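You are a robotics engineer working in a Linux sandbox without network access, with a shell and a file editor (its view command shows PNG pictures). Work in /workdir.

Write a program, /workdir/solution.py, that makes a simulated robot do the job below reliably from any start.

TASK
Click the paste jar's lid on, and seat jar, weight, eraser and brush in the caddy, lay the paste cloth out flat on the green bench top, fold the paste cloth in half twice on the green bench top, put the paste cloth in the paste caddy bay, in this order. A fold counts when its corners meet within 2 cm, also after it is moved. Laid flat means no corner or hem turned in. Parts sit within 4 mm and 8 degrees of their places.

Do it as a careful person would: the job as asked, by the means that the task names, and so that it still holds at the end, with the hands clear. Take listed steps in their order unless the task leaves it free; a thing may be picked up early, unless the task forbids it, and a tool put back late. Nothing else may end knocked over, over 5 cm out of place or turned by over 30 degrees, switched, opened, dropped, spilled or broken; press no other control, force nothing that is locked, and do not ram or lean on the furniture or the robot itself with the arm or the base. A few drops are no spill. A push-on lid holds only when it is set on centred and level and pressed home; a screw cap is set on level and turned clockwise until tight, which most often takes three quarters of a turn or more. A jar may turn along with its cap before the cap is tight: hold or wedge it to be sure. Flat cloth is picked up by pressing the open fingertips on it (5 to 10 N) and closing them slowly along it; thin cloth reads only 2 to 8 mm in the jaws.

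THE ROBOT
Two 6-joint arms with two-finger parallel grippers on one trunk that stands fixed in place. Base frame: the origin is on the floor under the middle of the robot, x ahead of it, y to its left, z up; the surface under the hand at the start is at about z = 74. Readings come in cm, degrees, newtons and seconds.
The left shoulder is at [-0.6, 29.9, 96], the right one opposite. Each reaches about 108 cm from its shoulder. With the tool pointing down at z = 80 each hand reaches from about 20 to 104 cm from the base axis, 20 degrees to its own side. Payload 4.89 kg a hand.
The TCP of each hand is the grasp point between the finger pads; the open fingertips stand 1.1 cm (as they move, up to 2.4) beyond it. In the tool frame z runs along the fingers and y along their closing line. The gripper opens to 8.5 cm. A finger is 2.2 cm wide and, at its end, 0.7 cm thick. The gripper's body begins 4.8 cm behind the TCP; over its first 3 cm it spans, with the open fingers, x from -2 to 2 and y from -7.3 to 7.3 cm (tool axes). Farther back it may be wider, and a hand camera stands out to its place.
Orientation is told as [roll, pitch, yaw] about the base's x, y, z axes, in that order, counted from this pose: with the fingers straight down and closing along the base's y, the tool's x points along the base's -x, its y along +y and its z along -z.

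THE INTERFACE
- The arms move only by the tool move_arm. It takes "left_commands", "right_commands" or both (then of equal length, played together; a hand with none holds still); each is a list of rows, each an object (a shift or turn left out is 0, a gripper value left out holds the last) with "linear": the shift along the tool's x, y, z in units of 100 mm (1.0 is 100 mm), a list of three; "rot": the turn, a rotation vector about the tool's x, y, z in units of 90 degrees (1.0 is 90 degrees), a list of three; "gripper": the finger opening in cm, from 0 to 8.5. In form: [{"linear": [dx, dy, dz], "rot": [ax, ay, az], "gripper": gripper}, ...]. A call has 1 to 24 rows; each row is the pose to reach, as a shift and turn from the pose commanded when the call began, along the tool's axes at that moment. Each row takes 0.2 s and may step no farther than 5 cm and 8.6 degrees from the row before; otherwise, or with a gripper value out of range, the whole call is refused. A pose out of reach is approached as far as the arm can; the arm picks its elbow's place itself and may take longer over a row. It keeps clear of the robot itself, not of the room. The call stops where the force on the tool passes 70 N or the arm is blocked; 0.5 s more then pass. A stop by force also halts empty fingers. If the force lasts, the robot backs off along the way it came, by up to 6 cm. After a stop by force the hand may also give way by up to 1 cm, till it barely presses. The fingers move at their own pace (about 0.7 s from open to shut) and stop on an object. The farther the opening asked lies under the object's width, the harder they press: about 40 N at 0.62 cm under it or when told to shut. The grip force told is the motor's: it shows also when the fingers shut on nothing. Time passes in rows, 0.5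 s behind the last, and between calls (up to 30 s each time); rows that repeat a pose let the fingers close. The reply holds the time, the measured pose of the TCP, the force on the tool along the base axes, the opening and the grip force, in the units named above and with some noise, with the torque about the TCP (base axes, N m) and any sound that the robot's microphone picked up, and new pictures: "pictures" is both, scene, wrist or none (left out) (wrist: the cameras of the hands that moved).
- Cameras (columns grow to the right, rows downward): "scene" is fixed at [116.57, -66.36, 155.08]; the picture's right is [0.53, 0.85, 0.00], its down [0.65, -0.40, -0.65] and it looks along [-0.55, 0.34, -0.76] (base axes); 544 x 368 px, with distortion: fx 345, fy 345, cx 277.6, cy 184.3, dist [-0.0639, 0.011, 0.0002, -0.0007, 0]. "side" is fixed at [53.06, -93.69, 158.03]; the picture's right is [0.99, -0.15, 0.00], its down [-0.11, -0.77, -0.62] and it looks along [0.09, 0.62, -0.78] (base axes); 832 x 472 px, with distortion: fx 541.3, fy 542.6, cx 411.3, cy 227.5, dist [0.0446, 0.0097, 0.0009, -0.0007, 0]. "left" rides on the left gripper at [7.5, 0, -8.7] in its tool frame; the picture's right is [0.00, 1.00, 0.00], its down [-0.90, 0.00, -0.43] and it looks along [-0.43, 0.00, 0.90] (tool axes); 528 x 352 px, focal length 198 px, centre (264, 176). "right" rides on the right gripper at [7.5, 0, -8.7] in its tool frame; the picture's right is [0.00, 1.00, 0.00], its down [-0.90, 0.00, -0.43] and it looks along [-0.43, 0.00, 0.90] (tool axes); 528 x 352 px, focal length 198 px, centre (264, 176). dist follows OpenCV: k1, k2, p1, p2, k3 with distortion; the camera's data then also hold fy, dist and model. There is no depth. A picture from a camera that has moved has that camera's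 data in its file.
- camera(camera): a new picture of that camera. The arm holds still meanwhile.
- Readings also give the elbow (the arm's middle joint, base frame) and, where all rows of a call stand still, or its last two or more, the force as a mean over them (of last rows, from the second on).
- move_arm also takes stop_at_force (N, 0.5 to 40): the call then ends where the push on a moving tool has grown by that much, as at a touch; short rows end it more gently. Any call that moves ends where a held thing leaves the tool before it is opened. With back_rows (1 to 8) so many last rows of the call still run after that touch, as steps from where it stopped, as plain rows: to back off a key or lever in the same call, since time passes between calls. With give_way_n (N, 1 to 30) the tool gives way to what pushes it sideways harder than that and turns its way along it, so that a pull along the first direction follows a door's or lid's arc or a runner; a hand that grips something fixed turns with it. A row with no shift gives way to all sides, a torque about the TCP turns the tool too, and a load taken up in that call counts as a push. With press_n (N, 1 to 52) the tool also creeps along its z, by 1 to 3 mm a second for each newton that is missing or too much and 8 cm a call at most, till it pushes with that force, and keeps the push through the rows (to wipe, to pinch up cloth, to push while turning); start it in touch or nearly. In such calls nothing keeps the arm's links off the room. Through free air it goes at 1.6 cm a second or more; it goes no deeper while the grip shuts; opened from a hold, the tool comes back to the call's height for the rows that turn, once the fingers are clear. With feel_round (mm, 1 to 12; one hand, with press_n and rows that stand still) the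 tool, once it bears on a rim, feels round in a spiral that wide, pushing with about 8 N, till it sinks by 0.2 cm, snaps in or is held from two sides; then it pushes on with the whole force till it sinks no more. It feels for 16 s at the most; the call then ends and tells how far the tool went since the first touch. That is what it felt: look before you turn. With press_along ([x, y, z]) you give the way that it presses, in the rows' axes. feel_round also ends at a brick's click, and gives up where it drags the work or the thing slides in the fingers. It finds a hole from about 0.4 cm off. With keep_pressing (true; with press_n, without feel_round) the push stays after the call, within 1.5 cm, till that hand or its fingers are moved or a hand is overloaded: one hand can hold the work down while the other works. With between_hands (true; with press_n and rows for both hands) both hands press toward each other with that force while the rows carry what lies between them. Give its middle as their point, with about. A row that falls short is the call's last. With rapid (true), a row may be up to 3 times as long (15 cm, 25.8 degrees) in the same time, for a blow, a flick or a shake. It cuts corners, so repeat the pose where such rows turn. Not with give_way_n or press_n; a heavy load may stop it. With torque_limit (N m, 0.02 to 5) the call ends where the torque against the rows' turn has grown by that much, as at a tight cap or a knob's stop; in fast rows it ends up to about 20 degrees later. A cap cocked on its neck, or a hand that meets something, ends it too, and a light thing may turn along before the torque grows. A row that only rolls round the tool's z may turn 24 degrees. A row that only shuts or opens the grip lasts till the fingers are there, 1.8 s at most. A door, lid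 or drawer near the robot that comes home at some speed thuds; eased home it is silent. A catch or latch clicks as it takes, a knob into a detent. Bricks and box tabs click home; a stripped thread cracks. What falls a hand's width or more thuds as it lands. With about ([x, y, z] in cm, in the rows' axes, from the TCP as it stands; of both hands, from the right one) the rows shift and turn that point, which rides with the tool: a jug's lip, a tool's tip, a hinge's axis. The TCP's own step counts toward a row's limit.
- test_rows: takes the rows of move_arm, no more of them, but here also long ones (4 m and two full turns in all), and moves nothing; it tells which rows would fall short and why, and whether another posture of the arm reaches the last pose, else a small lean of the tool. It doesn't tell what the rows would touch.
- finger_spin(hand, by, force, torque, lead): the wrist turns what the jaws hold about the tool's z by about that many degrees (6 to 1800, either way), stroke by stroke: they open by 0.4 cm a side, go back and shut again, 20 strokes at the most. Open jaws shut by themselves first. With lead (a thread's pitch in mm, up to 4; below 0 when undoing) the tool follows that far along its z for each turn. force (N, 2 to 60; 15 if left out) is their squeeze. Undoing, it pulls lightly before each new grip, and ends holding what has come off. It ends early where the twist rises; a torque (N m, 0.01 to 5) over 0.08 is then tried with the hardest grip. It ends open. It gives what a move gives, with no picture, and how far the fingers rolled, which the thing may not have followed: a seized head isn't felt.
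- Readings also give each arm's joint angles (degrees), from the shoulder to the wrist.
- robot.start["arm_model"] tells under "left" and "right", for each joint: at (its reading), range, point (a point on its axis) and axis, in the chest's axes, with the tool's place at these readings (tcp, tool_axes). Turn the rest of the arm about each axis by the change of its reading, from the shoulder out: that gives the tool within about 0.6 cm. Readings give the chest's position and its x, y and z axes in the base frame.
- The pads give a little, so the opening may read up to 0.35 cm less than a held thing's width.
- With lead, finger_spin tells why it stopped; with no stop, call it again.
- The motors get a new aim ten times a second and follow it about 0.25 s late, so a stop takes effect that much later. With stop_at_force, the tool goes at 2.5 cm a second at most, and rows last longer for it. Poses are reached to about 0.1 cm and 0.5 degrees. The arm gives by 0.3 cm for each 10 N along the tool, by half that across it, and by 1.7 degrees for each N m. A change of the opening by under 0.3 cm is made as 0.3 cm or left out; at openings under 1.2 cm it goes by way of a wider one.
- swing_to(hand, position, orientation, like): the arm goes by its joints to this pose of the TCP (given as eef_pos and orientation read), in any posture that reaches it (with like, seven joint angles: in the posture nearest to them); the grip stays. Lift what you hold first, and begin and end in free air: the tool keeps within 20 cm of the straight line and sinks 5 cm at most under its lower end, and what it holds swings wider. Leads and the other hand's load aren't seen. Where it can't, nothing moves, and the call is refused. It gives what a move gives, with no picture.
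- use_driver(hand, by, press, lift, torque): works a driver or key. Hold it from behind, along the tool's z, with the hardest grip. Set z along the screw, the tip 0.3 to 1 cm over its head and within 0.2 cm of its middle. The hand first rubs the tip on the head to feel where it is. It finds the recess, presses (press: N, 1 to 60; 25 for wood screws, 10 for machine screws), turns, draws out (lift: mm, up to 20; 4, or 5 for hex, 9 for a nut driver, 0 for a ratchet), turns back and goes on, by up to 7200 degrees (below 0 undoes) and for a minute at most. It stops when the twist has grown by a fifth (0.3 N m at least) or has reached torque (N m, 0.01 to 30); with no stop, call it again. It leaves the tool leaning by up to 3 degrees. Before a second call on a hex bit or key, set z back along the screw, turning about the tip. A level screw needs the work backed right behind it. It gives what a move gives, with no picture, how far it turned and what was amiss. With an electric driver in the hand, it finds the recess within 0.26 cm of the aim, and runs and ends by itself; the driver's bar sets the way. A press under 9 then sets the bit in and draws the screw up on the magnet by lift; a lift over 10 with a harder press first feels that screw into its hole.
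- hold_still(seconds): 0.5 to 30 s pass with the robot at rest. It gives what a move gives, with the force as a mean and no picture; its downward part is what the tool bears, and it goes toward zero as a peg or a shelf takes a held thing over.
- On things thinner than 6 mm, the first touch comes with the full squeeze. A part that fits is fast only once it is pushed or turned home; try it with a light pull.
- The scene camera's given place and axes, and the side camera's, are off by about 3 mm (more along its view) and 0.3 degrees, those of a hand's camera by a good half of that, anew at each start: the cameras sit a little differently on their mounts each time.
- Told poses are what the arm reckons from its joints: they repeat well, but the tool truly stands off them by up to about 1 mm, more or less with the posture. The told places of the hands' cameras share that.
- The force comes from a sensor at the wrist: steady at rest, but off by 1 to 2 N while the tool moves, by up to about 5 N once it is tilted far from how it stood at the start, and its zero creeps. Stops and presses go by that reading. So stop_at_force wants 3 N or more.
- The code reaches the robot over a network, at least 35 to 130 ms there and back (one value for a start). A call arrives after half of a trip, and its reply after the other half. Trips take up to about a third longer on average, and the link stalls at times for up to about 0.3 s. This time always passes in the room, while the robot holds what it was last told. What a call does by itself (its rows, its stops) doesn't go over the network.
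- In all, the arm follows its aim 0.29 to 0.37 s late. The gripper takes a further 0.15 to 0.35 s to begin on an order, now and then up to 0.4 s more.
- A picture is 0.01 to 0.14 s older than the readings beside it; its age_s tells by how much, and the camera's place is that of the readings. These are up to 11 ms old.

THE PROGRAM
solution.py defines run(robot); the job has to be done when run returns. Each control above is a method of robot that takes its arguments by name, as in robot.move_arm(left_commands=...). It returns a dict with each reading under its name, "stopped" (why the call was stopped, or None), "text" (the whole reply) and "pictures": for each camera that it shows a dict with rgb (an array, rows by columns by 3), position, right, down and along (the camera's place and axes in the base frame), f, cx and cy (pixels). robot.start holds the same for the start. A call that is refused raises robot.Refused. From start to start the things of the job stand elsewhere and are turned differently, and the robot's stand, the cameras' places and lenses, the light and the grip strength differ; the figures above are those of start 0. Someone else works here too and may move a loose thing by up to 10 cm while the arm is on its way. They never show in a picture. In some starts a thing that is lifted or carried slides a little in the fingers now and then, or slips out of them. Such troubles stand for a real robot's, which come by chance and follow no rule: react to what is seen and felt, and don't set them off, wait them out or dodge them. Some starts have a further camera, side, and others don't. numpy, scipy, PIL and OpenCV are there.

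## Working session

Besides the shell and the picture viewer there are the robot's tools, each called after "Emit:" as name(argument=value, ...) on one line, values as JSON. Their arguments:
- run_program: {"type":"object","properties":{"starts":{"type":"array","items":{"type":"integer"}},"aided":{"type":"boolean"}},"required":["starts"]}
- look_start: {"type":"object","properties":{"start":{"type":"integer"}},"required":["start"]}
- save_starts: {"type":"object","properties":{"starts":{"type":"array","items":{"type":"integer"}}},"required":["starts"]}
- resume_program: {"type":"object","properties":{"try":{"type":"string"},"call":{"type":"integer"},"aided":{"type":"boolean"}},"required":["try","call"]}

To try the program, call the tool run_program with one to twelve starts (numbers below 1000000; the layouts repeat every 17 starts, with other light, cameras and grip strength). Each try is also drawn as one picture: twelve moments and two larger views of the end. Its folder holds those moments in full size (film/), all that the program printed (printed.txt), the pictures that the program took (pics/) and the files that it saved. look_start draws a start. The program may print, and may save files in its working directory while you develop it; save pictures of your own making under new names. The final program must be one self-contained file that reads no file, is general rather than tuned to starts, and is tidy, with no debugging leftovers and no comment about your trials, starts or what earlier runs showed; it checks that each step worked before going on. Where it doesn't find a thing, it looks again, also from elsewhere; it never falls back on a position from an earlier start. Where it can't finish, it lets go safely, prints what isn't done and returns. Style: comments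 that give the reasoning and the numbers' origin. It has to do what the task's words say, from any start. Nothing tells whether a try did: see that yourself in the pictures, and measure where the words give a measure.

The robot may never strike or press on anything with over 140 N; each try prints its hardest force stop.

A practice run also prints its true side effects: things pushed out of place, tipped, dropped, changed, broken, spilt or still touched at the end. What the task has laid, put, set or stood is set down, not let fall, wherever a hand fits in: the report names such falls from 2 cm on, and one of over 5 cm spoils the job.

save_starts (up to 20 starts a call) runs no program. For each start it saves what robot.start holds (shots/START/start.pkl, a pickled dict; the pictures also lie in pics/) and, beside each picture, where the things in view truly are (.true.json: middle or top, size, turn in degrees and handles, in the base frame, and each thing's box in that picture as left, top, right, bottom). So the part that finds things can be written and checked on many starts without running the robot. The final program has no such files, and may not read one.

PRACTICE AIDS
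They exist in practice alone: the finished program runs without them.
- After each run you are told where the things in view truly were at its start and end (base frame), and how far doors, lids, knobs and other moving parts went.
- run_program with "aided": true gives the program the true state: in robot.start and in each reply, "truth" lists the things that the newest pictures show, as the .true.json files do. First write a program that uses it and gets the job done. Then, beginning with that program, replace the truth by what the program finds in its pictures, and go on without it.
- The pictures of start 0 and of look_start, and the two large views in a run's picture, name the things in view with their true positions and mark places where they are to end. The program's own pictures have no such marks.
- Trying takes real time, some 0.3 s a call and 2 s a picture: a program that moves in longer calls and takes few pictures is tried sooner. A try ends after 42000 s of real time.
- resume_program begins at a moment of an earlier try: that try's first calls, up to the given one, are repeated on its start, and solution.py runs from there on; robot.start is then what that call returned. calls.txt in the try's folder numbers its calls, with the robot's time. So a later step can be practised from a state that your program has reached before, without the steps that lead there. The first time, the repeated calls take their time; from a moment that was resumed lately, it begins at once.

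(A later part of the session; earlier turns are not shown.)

Emit:
run_program(starts=[0,4,5,8,12,13,1,2,3,10,11,9], aided=true)

```text
start 0: the program ran to its end; ended at 180 s after 91 calls; force stops 0; side effects: rinse tray was pushed out of place; paste cloth is still touched; picture: runs/019_start0/film.png
truly, at the start (base frame, cm): paste jar middle [76.4, -13.6, 76.4], turned 132.0 degrees; brass weight middle [75.6, -24.3, 76.1], turned -46.0 degrees; eraser middle [51.8, -52.8, 75.4], turned -99.0 degrees; paste brush middle [63.8, -26.1, 74.6], turned 152.0 degrees; jar lid middle [72.1, -30.5, 74.6], turned 140.0 degrees; paste cloth middle [65.7, -66.0, 75.9], its own corners [[66.5, -56.8, 74.5], [54.5, -67.3, 74.5], [59.5, -71.2, 76.0], [73.5, -69.7, 74.1]], 38% lying open; green bench top top [59.4, -79.2, 74.0], turned -135.0 degrees; paste caddy bay top [88.5, -38.8, 74.8], turned -135.0 degrees; second right window handle middle [89.4, -0.5, 117.7], turned to 0.0 degrees (shut 0.0, open 90.0); drip tray middle [62.7, -63.1, 74.9], turned -133.0 degrees; letter k block middle [51.3, -75.6, 76.0], turned -135.0 degrees
truly, at the end (base frame, cm): paste jar middle [82.9, -53.4, 77.2], turned 111.0 degrees; brass weight middle [73.2, -43.3, 76.9], turned -54.0 degrees; eraser middle [78.0, -48.3, 76.2], turned -135.0 degrees; paste brush middle [75.0, -52.4, 76.8], turned 45.0 degrees; jar lid middle [82.9, -53.4, 79.5], turned 132.0 degrees; paste cloth middle [53.2, -52.4, 76.3], its own corners [[53.1, -36.4, 74.1], [69.3, -54.2, 76.4], [52.2, -61.6, 79.3], [39.3, -48.3, 78.5]], 68% lying open; green bench top top [59.4, -79.2, 74.0], turned -135.0 degrees; paste caddy bay top [88.1, -38.7, 74.8], turned -135.0 degrees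; letter k block middle [51.3, -75.6, 76.0], turned -135.0 degrees; letter o block middle [54.7, -79.0, 76.0], turned -135.0 degrees; drip tray middle [69.2, -69.5, 74.9], turned -133.0 degrees; letter m block middle [47.9, -79.0, 76.0], turned -135.0 degrees; letter r block middle [51.3, -82.4, 76.0], turned -135.0 degrees; type board middle [51.3, -82.4, 74.6], turned -135.0 degrees; type spacer middle [44.5, -82.4, 75.8], turned -135.0 degrees; letter e block middle [47.9, -85.8, 76.0], turned -135.0 degrees
truly, parts that move: second right window handle turns from 0 (shut) to 90 (open) degrees: 0 at the start, 0 to 0 on the way, 0 at the end
822.2693338394165

start 4: the program ran to its end; ended at 210 s after 108 calls; force stops 0; side effects: rinse tray was pushed out of place; paste cloth is still touched; picture: runs/019_start4/film.png
truly, at the start (base frame, cm): paste jar middle [83.3, -10.4, 76.4], turned -155.0 degrees; brass weight middle [56.5, -38.2, 76.1], turned 136.0 degrees; eraser middle [66.4, -36.8, 75.4], turned 37.0 degrees; paste brush middle [72.5, -20.8, 74.6], turned -45.0 degrees; jar lid middle [72.3, -29.7, 74.6], turned 164.0 degrees; paste cloth middle [73.1, -58.6, 75.9], its own corners [[73.3, -50.8, 74.5], [61.4, -59.7, 74.5], [67.0, -64.0, 76.9], [80.1, -61.7, 74.1]], 38% lying open; green bench top top [66.5, -72.1, 74.0], turned -135.0 degrees; paste caddy bay top [95.5, -31.7, 74.8], turned -135.0 degrees; letter m block middle [54.9, -71.9, 76.0], turned -135.0 degrees; letter k block middle [58.3, -68.5, 76.0], turned -135.0 degrees; type spacer middle [51.5, -75.3, 75.8], turned -135.0 degrees; letter r block middle [58.3, -75.3, 76.0], turned -135.0 degrees; letter o block middle [61.7, -71.9, 76.0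], turned -135.0 degrees; letter e block middle [54.9, -78.7, 76.0], turned -135.0 degrees; type board middle [58.3, -75.3, 74.6], turned -135.0 degrees; drip tray middle [70.2, -55.1, 74.9], turned -131.0 degrees
truly, at the end (base frame, cm): paste jar middle [90.0, -46.6, 77.2], turned -172.0 degrees; brass weight middle [80.5, -36.2, 76.9], turned 159.0 degrees; eraser middle [85.3, -41.3, 76.2], turned 44.0 degrees; paste brush middle [82.1, -45.3, 76.8], turned -136.0 degrees; jar lid middle [90.0, -46.6, 79.5], turned 169.0 degrees; paste cloth middle [45.0, -57.6, 90.0], its own corners [[39.0, -46.6, 95.1], [54.2, -66.8, 95.9], [53.3, -66.4, 78.3], [36.3, -49.1, 78.8]], 9% lying open; green bench top top [66.5, -72.1, 74.0], turned -135.0 degrees; paste caddy bay top [95.6, -32.1, 74.8], turned -137.0 degrees; letter k block middle [58.3, -68.5, 76.0], turned -135.0 degrees; letter m block middle [54.9, -71.9, 76.0], turned -135.0 degrees; type spacer middle [51.5, -75.3, 75.8], turned -135.0 degrees; letter o block middle [61.7, -71.9, 76.0], turned -135.0 degrees; letter r block middle [58.3, -75.3, 76.0], turned -135.0 degrees; letter e block middle [54.9, -78.7, 76.0], turned -135.0 degrees; type board middle [58.3, -75.3, 74.6], turned -135.0 degrees; letter t block middle [58.3, -82.1, 76.0], turned -135.0 degrees
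truly, parts that move: second right window handle turns from 0 (shut) to 90 (open) degrees: 0 at the start, 0 to 0 on the way, 0 at the end
1043.3942666053772

start 5: the program ran to its end; ended at 192 s after 92 calls; force stops 0; side effects: rinse tray was pushed out of place; paste cloth is still touched; picture: runs/019_start5/film.png
truly, at the start (base frame, cm): paste jar middle [82.8, -20.5, 76.4], turned -27.0 degrees; brass weight middle [46.5, -51.9, 76.1], turned -118.0 degrees; eraser middle [73.4, -31.2, 75.4], turned 64.0 degrees; paste brush middle [53.0, -44.8, 74.6], turned -109.0 degrees; jar lid middle [64.7, -33.3, 74.6], turned 21.0 degrees; paste cloth middle [65.6, -65.4, 76.1], its own corners [[66.6, -57.0, 74.5], [54.5, -67.4, 74.5], [59.8, -71.1, 76.5], [73.8, -68.3, 75.8]], 35% lying open; green bench top top [59.4, -79.2, 74.0], turned -135.0 degrees; paste caddy bay top [88.5, -38.8, 74.8], turned -135.0 degrees; second right window handle middle [89.4, -0.5, 117.7], turned to 0.0 degrees (shut 0.0, open 90.0); letter k block middle [51.3, -75.6, 76.0], turned -135.0 degrees; letter m block middle [47.9, -79.0, 76.0], turned -135.0 degrees; type spacer middle [44.5, -82.4, 75.8], turned -135.0 degrees; drip tray middle [64.8, -63.5, 74.9], turned -139.0 degrees; letter o block middle [54.7, -79.0, 76.0], turned -135.0 degrees; letter r block middle [51.3, -82.4, 76.0], turned -135.0 degrees; type board middle [51.3, -82.4, 74.6], turned -135.0 degrees
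truly, at the end (base frame, cm): paste jar middle [82.9, -53.3, 77.2], turned -35.0 degrees; brass weight middle [73.1, -43.3, 76.9], turned -84.0 degrees; eraser middle [77.9, -48.2, 76.8], turned 45.0 degrees; paste brush middle [74.9, -52.4, 76.8], turned -136.0 degrees; jar lid middle [82.9, -53.3, 79.5], turned 28.0 degrees; paste cloth middle [52.6, -51.3, 75.7], its own corners [[52.1, -35.0, 74.1], [63.2, -46.2, 74.3], [51.4, -62.7, 77.6], [38.8, -48.8, 77.6]], 71% lying open; green bench top top [59.4, -79.2, 74.0], turned -135.0 degrees; paste caddy bay top [88.1, -38.8, 74.8], turned -136.0 degrees; letter k block middle [51.3, -75.6, 76.0], turned -135.0 degrees; letter o block middle [54.7, -79.0, 76.0], turned -135.0 degrees; letter m block middle [47.9, -79.0, 76.0], turned -135.0 degrees; drip tray middle [69.5, -68.3, 74.9], turned -139.0 degrees; letter r block middle [51.3, -82.4, 76.0], turned -135.0 degrees; type board middle [51.3, -82.4, 74.6], turned -135.0 degrees; type spacer middle [44.5, -82.4, 75.8], turned -135.0 degrees; letter e block middle [47.9, -85.8, 76.0], turned -135.0 degrees
truly, parts that move: second right window handle turns from 0 (shut) to 90 (open) degrees: 0 at the start, 0 to 0 on the way, 0 at the end
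844.9563896656036

start 8: the program ran to its end; ended at 212 s after 110 calls; force stops 0; side effects: rinse tray was pushed out of place; paste cloth is still touched; picture: runs/019_start8/film.png
truly, at the start (base frame, cm): paste jar middle [87.0, -18.0, 76.4], turned -37.0 degrees; brass weight middle [75.4, -17.1, 76.1], turned 174.0 degrees; eraser middle [59.2, -37.0, 75.4], turned -107.0 degrees; paste brush middle [63.8, -23.7, 74.6], turned 113.0 degrees; jar lid middle [71.7, -29.1, 74.6], turned 7.0 degrees; paste cloth middle [73.4, -58.8, 75.9], its own corners [[73.5, -50.9, 74.5], [61.7, -60.0, 74.5], [67.9, -64.5, 76.8], [80.7, -62.1, 74.5]], 39% lying open; green bench top top [66.5, -72.1, 74.0], turned -135.0 degrees; paste caddy bay top [95.5, -31.7, 74.8], turned -135.0 degrees; letter k block middle [58.3, -68.5, 76.0], turned -135.0 degrees; letter m block middle [54.9, -71.9, 76.0], turned -135.0 degrees; letter o block middle [61.7, -71.9, 76.0], turned -135.0 degrees; type spacer middle [51.5, -75.3, 75.8], turned -135.0 degrees; drip tray middle [70.9, -56.0, 74.9], turned -130.0 degrees; letter r block middle [58.3, -75.3, 76.0], turned -135.0 degrees; type board middle [58.3, -75.3, 74.6], turned -135.0 degrees; letter e block middle [54.9, -78.7, 76.0], turned -135.0 degrees
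truly, at the end (base frame, cm): paste jar middle [90.1, -46.0, 77.2], turned -47.0 degrees; brass weight middle [80.4, -35.8, 76.9], turned 169.0 degrees; eraser middle [85.5, -41.9, 77.4], turned -137.0 degrees; paste brush middle [82.1, -45.2, 76.8], turned 45.0 degrees; jar lid middle [90.1, -46.0, 79.5], turned 14.0 degrees; paste cloth middle [44.5, -57.9, 89.2], its own corners [[39.5, -49.2, 94.8], [49.3, -58.1, 96.2], [42.5, -63.3, 77.3], [35.2, -52.6, 78.3]], 12% lying open; green bench top top [66.5, -72.1, 74.0], turned -135.0 degrees; paste caddy bay top [95.4, -31.5, 74.8], turned -136.0 degrees; letter k block middle [58.3, -68.5, 76.0], turned -135.0 degrees; letter m block middle [54.9, -71.9, 76.0], turned -135.0 degrees; type spacer middle [51.5, -75.3, 75.8], turned -135.0 degrees; letter r block middle [58.3, -75.3, 76.0], turned -135.0 degrees; letter e block middle [54.9, -78.7, 76.0], turned -135.0 degrees; type board middle [58.3, -75.3, 74.6], turned -135.0 degrees; letter t block middle [58.3, -82.1, 76.0], turned -135.0 degrees; type chase middle [41.8, -87.6, 75.5], turned -135.0 degrees
truly, parts that move: second right window handle turns from 0 (shut) to 90 (open) degrees: 0 at the start, 0 to 0 on the way, 0 at the end
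1150.6329464912415

start 12: the program ran to its end; ended at 154 s after 89 calls; force stops 0; side effects: rinse tray was pushed out of place; paste cloth is still touched; picture: runs/019_start12/film.png
truly, at the start (base frame, cm): paste jar middle [51.1, -40.9, 76.4], turned -26.0 degrees; brass weight middle [60.2, -32.2, 76.1], turned 35.0 degrees; eraser middle [62.9, -41.2, 75.4], turned 179.0 degrees; paste brush middle [78.3, -19.6, 74.6], turned -8.0 degrees; jar lid middle [72.9, -31.5, 74.6], turned 154.0 degrees; paste cloth middle [65.8, -65.5, 75.9], its own corners [[66.1, -57.5, 74.5], [54.5, -67.2, 74.5], [59.7, -70.9, 76.0], [72.8, -68.0, 75.5]], 38% lying open; green bench top top [59.4, -79.2, 74.0], turned -135.0 degrees; paste caddy bay top [88.5, -38.8, 74.8], turned -135.0 degrees; drip tray middle [62.6, -63.9, 74.9], turned -133.0 degrees; second right window handle middle [89.4, -0.5, 117.7], turned to 0.0 degrees (shut 0.0, open 90.0); letter k block middle [51.3, -75.6, 76.0], turned -135.0 degrees; letter m block middle [47.9, -79.0, 76.0], turned -135.0 degrees; letter o block middle [54.7, -79.0, 76.0], turned -135.0 degrees; letter r block middle [51.3, -82.4, 76.0], turned -135.0 degrees; type spacer middle [44.5, -82.4, 75.8], turned -135.0 degrees; type board middle [51.3, -82.4, 74.6], turned -135.0 degrees
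truly, at the end (base frame, cm): paste jar middle [83.4, -53.6, 77.2], turned -16.0 degrees; brass weight middle [73.5, -43.7, 76.9], turned 33.0 degrees; eraser middle [78.4, -48.5, 76.2], turned -135.0 degrees; paste brush middle [74.9, -52.3, 76.8], turned -135.0 degrees; jar lid middle [83.4, -53.6, 79.5], turned 167.0 degrees; paste cloth middle [53.3, -53.8, 75.5], its own corners [[55.7, -38.8, 74.1], [63.9, -48.6, 74.8], [47.9, -57.4, 80.2], [40.1, -51.6, 76.6]], 59% lying open; green bench top top [59.4, -79.2, 74.0], turned -135.0 degrees; paste caddy bay top [88.5, -38.8, 74.8], turned -135.0 degrees; letter k block middle [51.3, -75.6, 76.0], turned -135.0 degrees; letter m block middle [47.9, -79.0, 76.0], turned -135.0 degrees; letter o block middle [54.7, -79.0, 76.0], turned -135.0 degrees; drip tray middle [68.8, -70.0, 74.9], turned -133.0 degrees; letter r block middle [51.3, -82.4, 76.0], turned -135.0 degrees; type board middle [51.3, -82.4, 74.6], turned -135.0 degrees; type spacer middle [44.5, -82.4, 75.8], turned -135.0 degrees; letter e block middle [47.9, -85.8, 76.0], turned -135.0 degrees
truly, parts that move: second right window handle turns from 0 (shut) to 90 (open) degrees: 0 at the start, 0 to 0 on the way, 0 at the end
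699.5892624855042

start 13: the program ran to its end; ended at 194 s after 108 calls; force stops 0; side effects: rinse tray was pushed out of place; paste cloth is still touched; picture: runs/019_start13/film.png
truly, at the start (base frame, cm): paste jar middle [80.0, -23.2, 76.4], turned 95.0 degrees; brass weight middle [85.5, -15.2, 76.1], turned 151.0 degrees; eraser middle [62.9, -43.8, 75.4], turned 127.0 degrees; paste brush middle [63.9, -27.1, 74.6], turned -82.0 degrees; jar lid middle [53.7, -48.5, 74.6], turned 41.0 degrees; paste cloth middle [73.3, -58.7, 75.9], its own corners [[73.5, -51.1, 74.5], [61.7, -60.0, 74.5], [67.6, -64.3, 76.8], [81.4, -61.6, 74.5]], 39% lying open; green bench top top [66.5, -72.1, 74.0], turned -135.0 degrees; paste caddy bay top [95.5, -31.7, 74.8], turned -135.0 degrees; letter m block middle [54.9, -71.9, 76.0], turned -135.0 degrees; type spacer middle [51.5, -75.3, 75.8], turned -135.0 degrees; letter k block middle [58.3, -68.5, 76.0], turned -135.0 degrees; letter r block middle [58.3, -75.3, 76.0], turned -135.0 degrees; letter e block middle [54.9, -78.7, 76.0], turned -135.0 degrees; letter o block middle [61.7, -71.9, 76.0], turned -135.0 degrees; type board middle [58.3, -75.3, 74.6], turned -135.0 degrees; type chase middle [41.8, -87.6, 75.5], turned -135.0 degrees
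truly, at the end (base frame, cm): paste jar middle [90.4, -46.4, 77.2], turned 88.0 degrees; brass weight middle [80.6, -36.6, 76.9], turned 146.0 degrees; eraser middle [85.5, -41.4, 76.2], turned -134.0 degrees; paste brush middle [82.2, -45.3, 76.8], turned -135.0 degrees; jar lid middle [90.4, -46.4, 79.5], turned 76.0 degrees; paste cloth middle [44.1, -57.1, 89.1], its own corners [[36.8, -48.0, 95.7], [53.8, -66.0, 95.8], [52.0, -66.1, 77.0], [33.6, -49.2, 77.6]], 12% lying open; green bench top top [66.5, -72.1, 74.0], turned -135.0 degrees; paste caddy bay top [95.5, -31.7, 74.8], turned -135.0 degrees; letter k block middle [58.3, -68.5, 76.0], turned -135.0 degrees; letter m block middle [54.9, -71.9, 76.0], turned -135.0 degrees; type spacer middle [51.5, -75.3, 75.8], turned -135.0 degrees; letter o block middle [61.7, -71.9, 76.0], turned -135.0 degrees; letter r block middle [58.3, -75.3, 76.0], turned -135.0 degrees; letter e block middle [54.9, -78.7, 76.0], turned -135.0 degrees; type board middle [58.3, -75.3, 74.6], turned -135.0 degrees; letter t block middle [58.3, -82.1, 76.0], turned -135.0 degrees
truly, parts that move: second right window handle turns from 0 (shut) to 90 (open) degrees: 0 at the start, 0 to 0 on the way, 0 at the end
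980.6459069252014

start 1: the program ran to its end; ended at 203 s after 97 calls; force stops 0; side effects: none; picture: runs/019_start1/film.png
truly, at the start (base frame, cm): paste jar middle [73.3, 22.2, 76.4], turned -110.0 degrees; brass weight middle [73.2, 1.2, 76.1], turned 59.0 degrees; eraser middle [66.6, 31.8, 75.4], turned 1.0 degrees; paste brush middle [72.5, 45.3, 74.6], turned 152.0 degrees; jar lid middle [69.0, 12.6, 74.6], turned -31.0 degrees; paste cloth middle [92.9, 4.8, 76.0], its own corners [[87.1, 11.6, 74.5], [86.0, -3.9, 74.5], [94.3, -4.8, 76.6], [101.4, 8.6, 74.1]], 38% lying open; green bench top top [98.0, -9.0, 74.0], turned -90.0 degrees; paste caddy bay top [90.0, 40.1, 74.8], turned -90.0 degrees; second right window handle middle [63.6, 67.8, 117.7], turned to 0.0 degrees (shut 0.0, open 90.0); paste caddy middle [90.0, 35.0, 75.7], turned -90.0 degrees
truly, at the end (base frame, cm): paste jar middle [73.3, 22.2, 76.4], turned -110.0 degrees; brass weight middle [73.2, 1.2, 76.1], turned 59.0 degrees; eraser middle [66.6, 31.8, 75.4], turned 1.0 degrees; paste brush middle [72.5, 45.3, 74.6], turned 152.0 degrees; jar lid middle [69.0, 12.6, 74.6], turned -31.0 degrees; paste cloth middle [89.9, 39.9, 75.8], its own corners [[85.1, 44.9, 75.4], [84.0, 45.0, 75.2], [83.0, 45.9, 74.9], [84.0, 43.7, 76.0]], 27% lying open; green bench top top [98.0, -9.0, 74.0], turned -90.0 degrees; paste caddy bay top [90.0, 40.1, 74.8], turned -90.0 degrees; paste caddy middle [90.0, 35.0, 75.7], turned -90.0 degrees; drip tray middle [88.3, 5.6, 74.9], turned -92.0 degrees; letter e block middle [89.7, -52.2, 76.0], turned -90.0 degrees; type chase middle [91.5, -37.4, 75.5], turned -90.0 degrees; letter c block middle [89.7,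 -57.0, 76.0], turned -90.0 degrees; type spacer middle [89.7, -21.8, 75.8], turned -90.0 degrees
truly, parts that move: second right window handle turns from 0 (shut) to 90 (open) degrees: 0 at the start, 0 to 0 on the way, 0 at the end
1529.5715973377228

start 2: the program ran to its end; ended at 283 s after 138 calls; force stops 0; side effects: none; picture: runs/019_start2/film.png
truly, at the start (base frame, cm): paste jar middle [70.4, 33.2, 76.4], turned 74.0 degrees; brass weight middle [73.6, 20.4, 76.1], turned -116.0 degrees; eraser middle [73.8, 8.6, 75.4], turned -140.0 degrees; paste brush middle [61.3, 33.9, 74.6], turned 166.0 degrees; jar lid middle [64.5, 14.3, 74.6], turned -54.0 degrees; paste cloth middle [93.3, 5.0, 76.0], its own corners [[87.9, 10.7, 74.5], [85.6, -3.8, 74.5], [96.3, -4.8, 76.4], [101.0, 9.2, 75.8]], 42% lying open; green bench top top [98.0, -9.0, 74.0], turned -90.0 degrees; paste caddy bay top [90.0, 40.1, 74.8], turned -90.0 degrees; second right window handle middle [63.6, 67.8, 117.7], turned to 0.0 degrees (shut 0.0, open 90.0); letter k block middle [89.7, -12.2, 76.0], turned -90.0 degrees; letter m block middle [89.7, -17.0, 76.0], turned -90.0 degrees; type spacer middle [89.7, -21.8, 75.8], turned -90.0 degrees
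truly, at the end (base frame, cm): paste jar middle [70.4, 33.2, 76.4], turned 74.0 degrees; brass weight middle [73.6, 20.4, 76.1], turned -116.0 degrees; eraser middle [73.8, 8.6, 75.4], turned -140.0 degrees; paste brush middle [61.3, 33.9, 74.6], turned 166.0 degrees; jar lid middle [64.5, 14.3, 74.6], turned -54.0 degrees; paste cloth middle [90.7, 29.4, 76.8], its own corners [[84.6, 14.6, 76.4], [99.4, 30.1, 76.9], [87.8, 46.1, 77.6], [93.8, 23.7, 78.2]], 49% lying open; green bench top top [98.0, -9.0, 74.0], turned -90.0 degrees; paste caddy bay top [90.0, 40.1, 74.8], turned -90.0 degrees; paste caddy middle [90.0, 35.0, 75.7], turned -90.0 degrees; drip tray middle [90.5, 4.7, 74.9], turned -92.0 degrees; letter e block middle [89.7, -52.2, 76.0], turned -90.0 degrees; type chase middle [91.5, -37.4, 75.5], turned -90.0 degrees; letter c block middle [89.7, -57.0, 76.0], turned -90.0 degrees
truly, parts that move: second right window handle turns from 0 (shut) to 90 (open) degrees: 0 at the start, 0 to 0 on the way, 0 at the end
2239.936247110367

start 3: the program ran to its end; ended at 196 s after 97 calls; force stops 0; side effects: none; picture: runs/019_start3/film.png
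truly, at the start (base frame, cm): paste jar middle [69.4, 43.6, 76.4], turned 100.0 degrees; brass weight middle [69.9, -3.1, 76.1], turned 171.0 degrees; eraser middle [72.0, 3.1, 75.4], turned 69.0 degrees; paste brush middle [65.0, 25.6, 74.6], turned 170.0 degrees; jar lid middle [71.8, 15.3, 74.6], turned 179.0 degrees; paste cloth middle [93.0, 5.3, 76.0], its own corners [[87.6, 11.1, 74.5], [85.9, -3.8, 74.5], [92.6, -2.6, 76.9], [100.4, 8.8, 74.4]], 38% lying open; green bench top top [98.0, -9.0, 74.0], turned -90.0 degrees; paste caddy bay top [90.0, 40.1, 74.8], turned -90.0 degrees; second right window handle middle [63.6, 67.8, 117.7], turned to 0.0 degrees (shut 0.0, open 90.0); letter m block middle [89.7, -17.0, 76.0], turned -90.0 degrees; letter k block middle [89.7, -12.2, 76.0], turned -90.0 degrees; type spacer middle [89.7, -21.8, 75.8], turned -90.0 degrees; paste caddy middle [90.0, 35.0, 75.7], turned -90.0 degrees; letter r block middle [94.5, -17.0, 76.0], turned -90.0 degrees; letter o block middle [94.5, -12.2, 76.0], turned -90.0 degrees; letter e block middle [94.5, -21.8, 76.0], turned -90.0 degrees
truly, at the end (base frame, cm): paste jar middle [69.4, 43.6, 76.4], turned 100.0 degrees; brass weight middle [69.9, -3.1, 76.2], turned 171.0 degrees; eraser middle [72.0, 3.1, 75.4], turned 69.0 degrees; paste brush middle [65.0, 25.6, 74.6], turned 170.0 degrees; jar lid middle [71.8, 15.3, 74.6], turned 179.0 degrees; paste cloth middle [90.6, 40.7, 75.9], its own corners [[85.2, 45.1, 75.3], [85.8, 45.3, 75.3], [84.1, 45.9, 74.9], [84.5, 45.3, 75.4]], 23% lying open; green bench top top [98.0, -9.0, 74.0], turned -90.0 degrees; paste caddy bay top [90.0, 40.1, 74.8], turned -90.0 degrees; paste caddy middle [90.0, 35.0, 75.7], turned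 -90.0 degrees; drip tray middle [88.8, 5.3, 74.9], turned -97.0 degrees; letter e block middle [89.7, -52.2, 76.0], turned -90.0 degrees; type chase middle [91.5, -37.4, 75.5], turned -90.0 degrees; letter c block middle [89.7, -57.0, 76.0], turned -90.0 degrees; type spacer middle [89.7, -21.8, 75.8], turned -90.0 degrees
truly, parts that move: second right window handle turns from 0 (shut) to 90 (open) degrees: 0 at the start, 0 to 0 on the way, 0 at the end
1333.4293432235718

start 10: the program ran to its end; ended at 133 s after 62 calls; force stops 0; side effects: paste cloth is still touched; picture: runs/019_start10/film.png
truly, at the start (base frame, cm): paste jar middle [66.9, 55.5, 76.4], turned 16.0 degrees; brass weight middle [72.8, 30.0, 76.1], turned -96.0 degrees; eraser middle [63.0, 14.8, 75.4], turned -52.0 degrees; paste brush middle [62.8, 39.8, 74.6], turned -15.0 degrees; jar lid middle [70.3, 42.2, 74.6], turned -100.0 degrees; paste cloth middle [92.5, 15.0, 76.0], its own corners [[86.8, 21.4, 74.5], [85.4, 6.1, 74.5], [92.4, 7.1, 76.4], [100.4, 20.2, 74.1]], 37% lying open; green bench top top [98.0, 1.0, 74.0], turned -90.0 degrees; paste caddy bay top [90.0, 50.1, 74.8], turned -90.0 degrees; second right window handle middle [63.6, 77.8, 117.7], turned to 0.0 degrees (shut 0.0, open 90.0); letter m block middle [89.7, -7.0, 76.0], turned -90.0 degrees; letter k block middle [89.7, -2.2, 76.0], turned -90.0 degrees; type spacer middle [89.7, -11.8, 75.8], turned -90.0 degrees
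truly, at the end (base frame, cm): paste jar middle [66.9, 55.5, 76.4], turned 16.0 degrees; brass weight middle [72.8, 30.0, 76.1], turned -96.0 degrees; eraser middle [63.0, 14.8, 75.4], turned -52.0 degrees; paste brush middle [62.8, 39.8, 74.6], turned -15.0 degrees; jar lid middle [70.3, 42.2, 74.6], turned -100.0 degrees; paste cloth middle [71.8, -11.5, 74.5], its own corners [[60.6, -5.4, 74.1], [85.2, -0.2, 74.1], [82.7, -24.9, 74.4], [58.2, -19.2, 74.1]], 82% lying open; green bench top top [98.0, 1.0, 74.0], turned -90.0 degrees; paste caddy bay top [90.0, 50.1, 74.8], turned -90.0 degrees; type spacer middle [89.7, -11.8, 75.8], turned -90.0 degrees; type chase middle [91.5, -27.4, 75.5], turned -90.0 degrees; letter e block middle [94.5, -11.8, 76.0], turned -90.0 degrees; letter m block middle [89.7, -7.0, 76.0], turned -90.0 degrees; letter r block middle [94.5, -7.0, 76.0], turned -90.0 degrees; type board middle [94.5, -7.0, 74.6], turned -90.0 degrees; letter t block middle [99.3, -11.8, 76.0], turned -90.0 degrees; line clamp middle [101.0, -21.2, 75.0], turned -90.0 degrees
truly, parts that move: second right window handle turns from 0 (shut) to 90 (open) degrees: 0 at the start, 0 to 0 on the way, 0 at the end
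942.9989247322083

start 11: the program ran to its end; ended at 96 s after 45 calls; force stops 0; side effects: paste cloth is still touched; picture: runs/019_start11/film.png
truly, at the start (base frame, cm): paste jar middle [78.1, 46.5, 76.4], turned 8.0 degrees; brass weight middle [77.4, 13.6, 76.1], turned -84.0 degrees; eraser middle [78.0, 54.3, 75.4], turned 62.0 degrees; paste brush middle [72.6, 29.0, 74.6], turned 178.0 degrees; jar lid middle [79.2, 28.6, 74.6], turned -168.0 degrees; paste cloth middle [97.9, 9.7, 75.9], its own corners [[92.8, 16.7, 74.5], [91.2, 1.0, 74.5], [97.6, 1.7, 77.3], [104.6, 14.0, 74.1]], 37% lying open; green bench top top [103.0, -4.0, 74.0], turned -90.0 degrees; paste caddy bay top [95.0, 45.1, 74.8], turned -90.0 degrees; second right window handle middle [68.6, 72.8, 117.7], turned to 0.0 degrees (shut 0.0, open 90.0)
truly, at the end (base frame, cm): paste jar middle [78.1, 46.5, 76.4], turned 8.0 degrees; brass weight middle [77.4, 13.6, 76.1], turned -84.0 degrees; eraser middle [78.0, 54.3, 75.4], turned 62.0 degrees; paste brush middle [72.6, 29.0, 74.6], turned 178.0 degrees; jar lid middle [79.2, 28.6, 74.6], turned -168.0 degrees; paste cloth middle [79.2, -32.8, 90.5], its own corners [[66.2, -31.3, 95.1], [89.7, -30.4, 95.7], [88.7, -35.1, 80.4], [69.9, -28.5, 78.8]], 14% lying open; green bench top top [103.0, -4.0, 74.0], turned -90.0 degrees; paste caddy bay top [95.0, 45.1, 74.8], turned -90.0 degrees; type chase middle [96.5, -32.4, 75.5], turned -90.0 degrees; letter e block middle [94.7, -47.2, 76.0], turned -90.0 degrees; type spacer middle [94.7, -16.8, 75.8], turned -90.0 degrees; type spacer middle [99.5, -47.2, 75.8], turned -90.0 degrees; letter c block middle [94.7, -52.0, 76.0], turned -90.0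 degrees; letter e block middle [99.5, -16.8, 76.0], turned -90.0 degrees; line clamp middle [106.0, -26.2, 75.0], turned -90.0 degrees; letter o block middle [104.3, -47.2, 76.0], turned -90.0 degrees
truly, parts that move: second right window handle turns from 0 (shut) to 90 (open) degrees: 0 at the start, 0 to 0 on the way, 0 at the end
739.511224269867

start 9: the program ran to its end; ended at 181 s after 96 calls; force stops 0; side effects: rinse tray was pushed out of place; picture: runs/019_start9/film.png
truly, at the start (base frame, cm): paste jar middle [76.3, -28.4, 76.4], turned -100.0 degrees; brass weight middle [72.1, -13.9, 76.1], turned -80.0 degrees; eraser middle [61.6, -41.5, 75.4], turned -149.0 degrees; paste brush middle [68.0, -26.6, 74.6], turned -38.0 degrees; jar lid middle [50.8, -42.9, 74.6], turned -5.0 degrees; paste cloth middle [69.2, -62.0, 76.1], its own corners [[69.8, -54.3, 74.5], [58.3, -63.8, 74.5], [63.3, -65.2, 78.3], [76.5, -64.0, 74.1]], 35% lying open; green bench top top [62.9, -75.7, 74.0], turned -135.0 degrees; paste caddy bay top [92.0, -35.3, 74.8], turned -135.0 degrees; letter k block middle [54.8, -72.1, 76.0], turned -135.0 degrees; letter m block middle [51.4, -75.4, 76.0], turned -135.0 degrees; type spacer middle [48.0, -78.8, 75.8], turned -135.0 degrees; letter o block middle [58.2, -75.4, 76.0], turned -135.0 degrees; letter r block middle [54.8, -78.8, 76.0], turned -135.0 degrees; letter e block middle [51.4, -82.2, 76.0], turned -135.0 degrees; type board middle [54.8, -78.8, 74.6], turned -135.0 degrees; drip tray middle [66.2, -58.6, 74.9], turned -139.0 degrees
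truly, at the end (base frame, cm): paste jar middle [86.6, -50.1, 77.2], turned -107.0 degrees; brass weight middle [76.9, -40.0, 76.9], turned -93.0 degrees; eraser middle [81.5, -44.7, 76.7], turned -135.0 degrees; paste brush middle [78.4, -48.8, 76.8], turned -135.0 degrees; jar lid middle [86.6, -50.1, 79.5], turned 20.0 degrees; paste cloth middle [54.3, -51.2, 74.4], its own corners [[54.9, -34.2, 74.1], [70.6, -53.5, 74.7], [49.6, -64.2, 74.2], [38.5, -51.0, 74.1]], 81% lying open; green bench top top [62.9, -75.7, 74.0], turned -135.0 degrees; paste caddy bay top [91.8, -35.4, 74.8], turned -135.0 degrees; letter k block middle [54.8, -72.1, 76.0], turned -135.0 degrees; letter m block middle [51.4, -75.4, 76.0], turned -135.0 degrees; letter o block middle [58.2, -75.4, 76.0], turned -135.0 degrees; letter r block middle [54.8, -78.8, 76.0], turned -135.0 degrees; type board middle [54.8, -78.8, 74.6], turned -135.0 degrees; type spacer middle [48.0, -78.8, 75.8], turned -135.0 degrees; letter e block middle [51.4, -82.2, 76.0], turned -135.0 degrees; drip tray middle [72.8, -65.0, 74.9], turned -139.0 degrees
truly, parts that move: second right window handle turns from 0 (shut) to 90 (open) degrees: 0 at the start, 0 to 0 on the way, 0 at the end
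877.6941409111023
```

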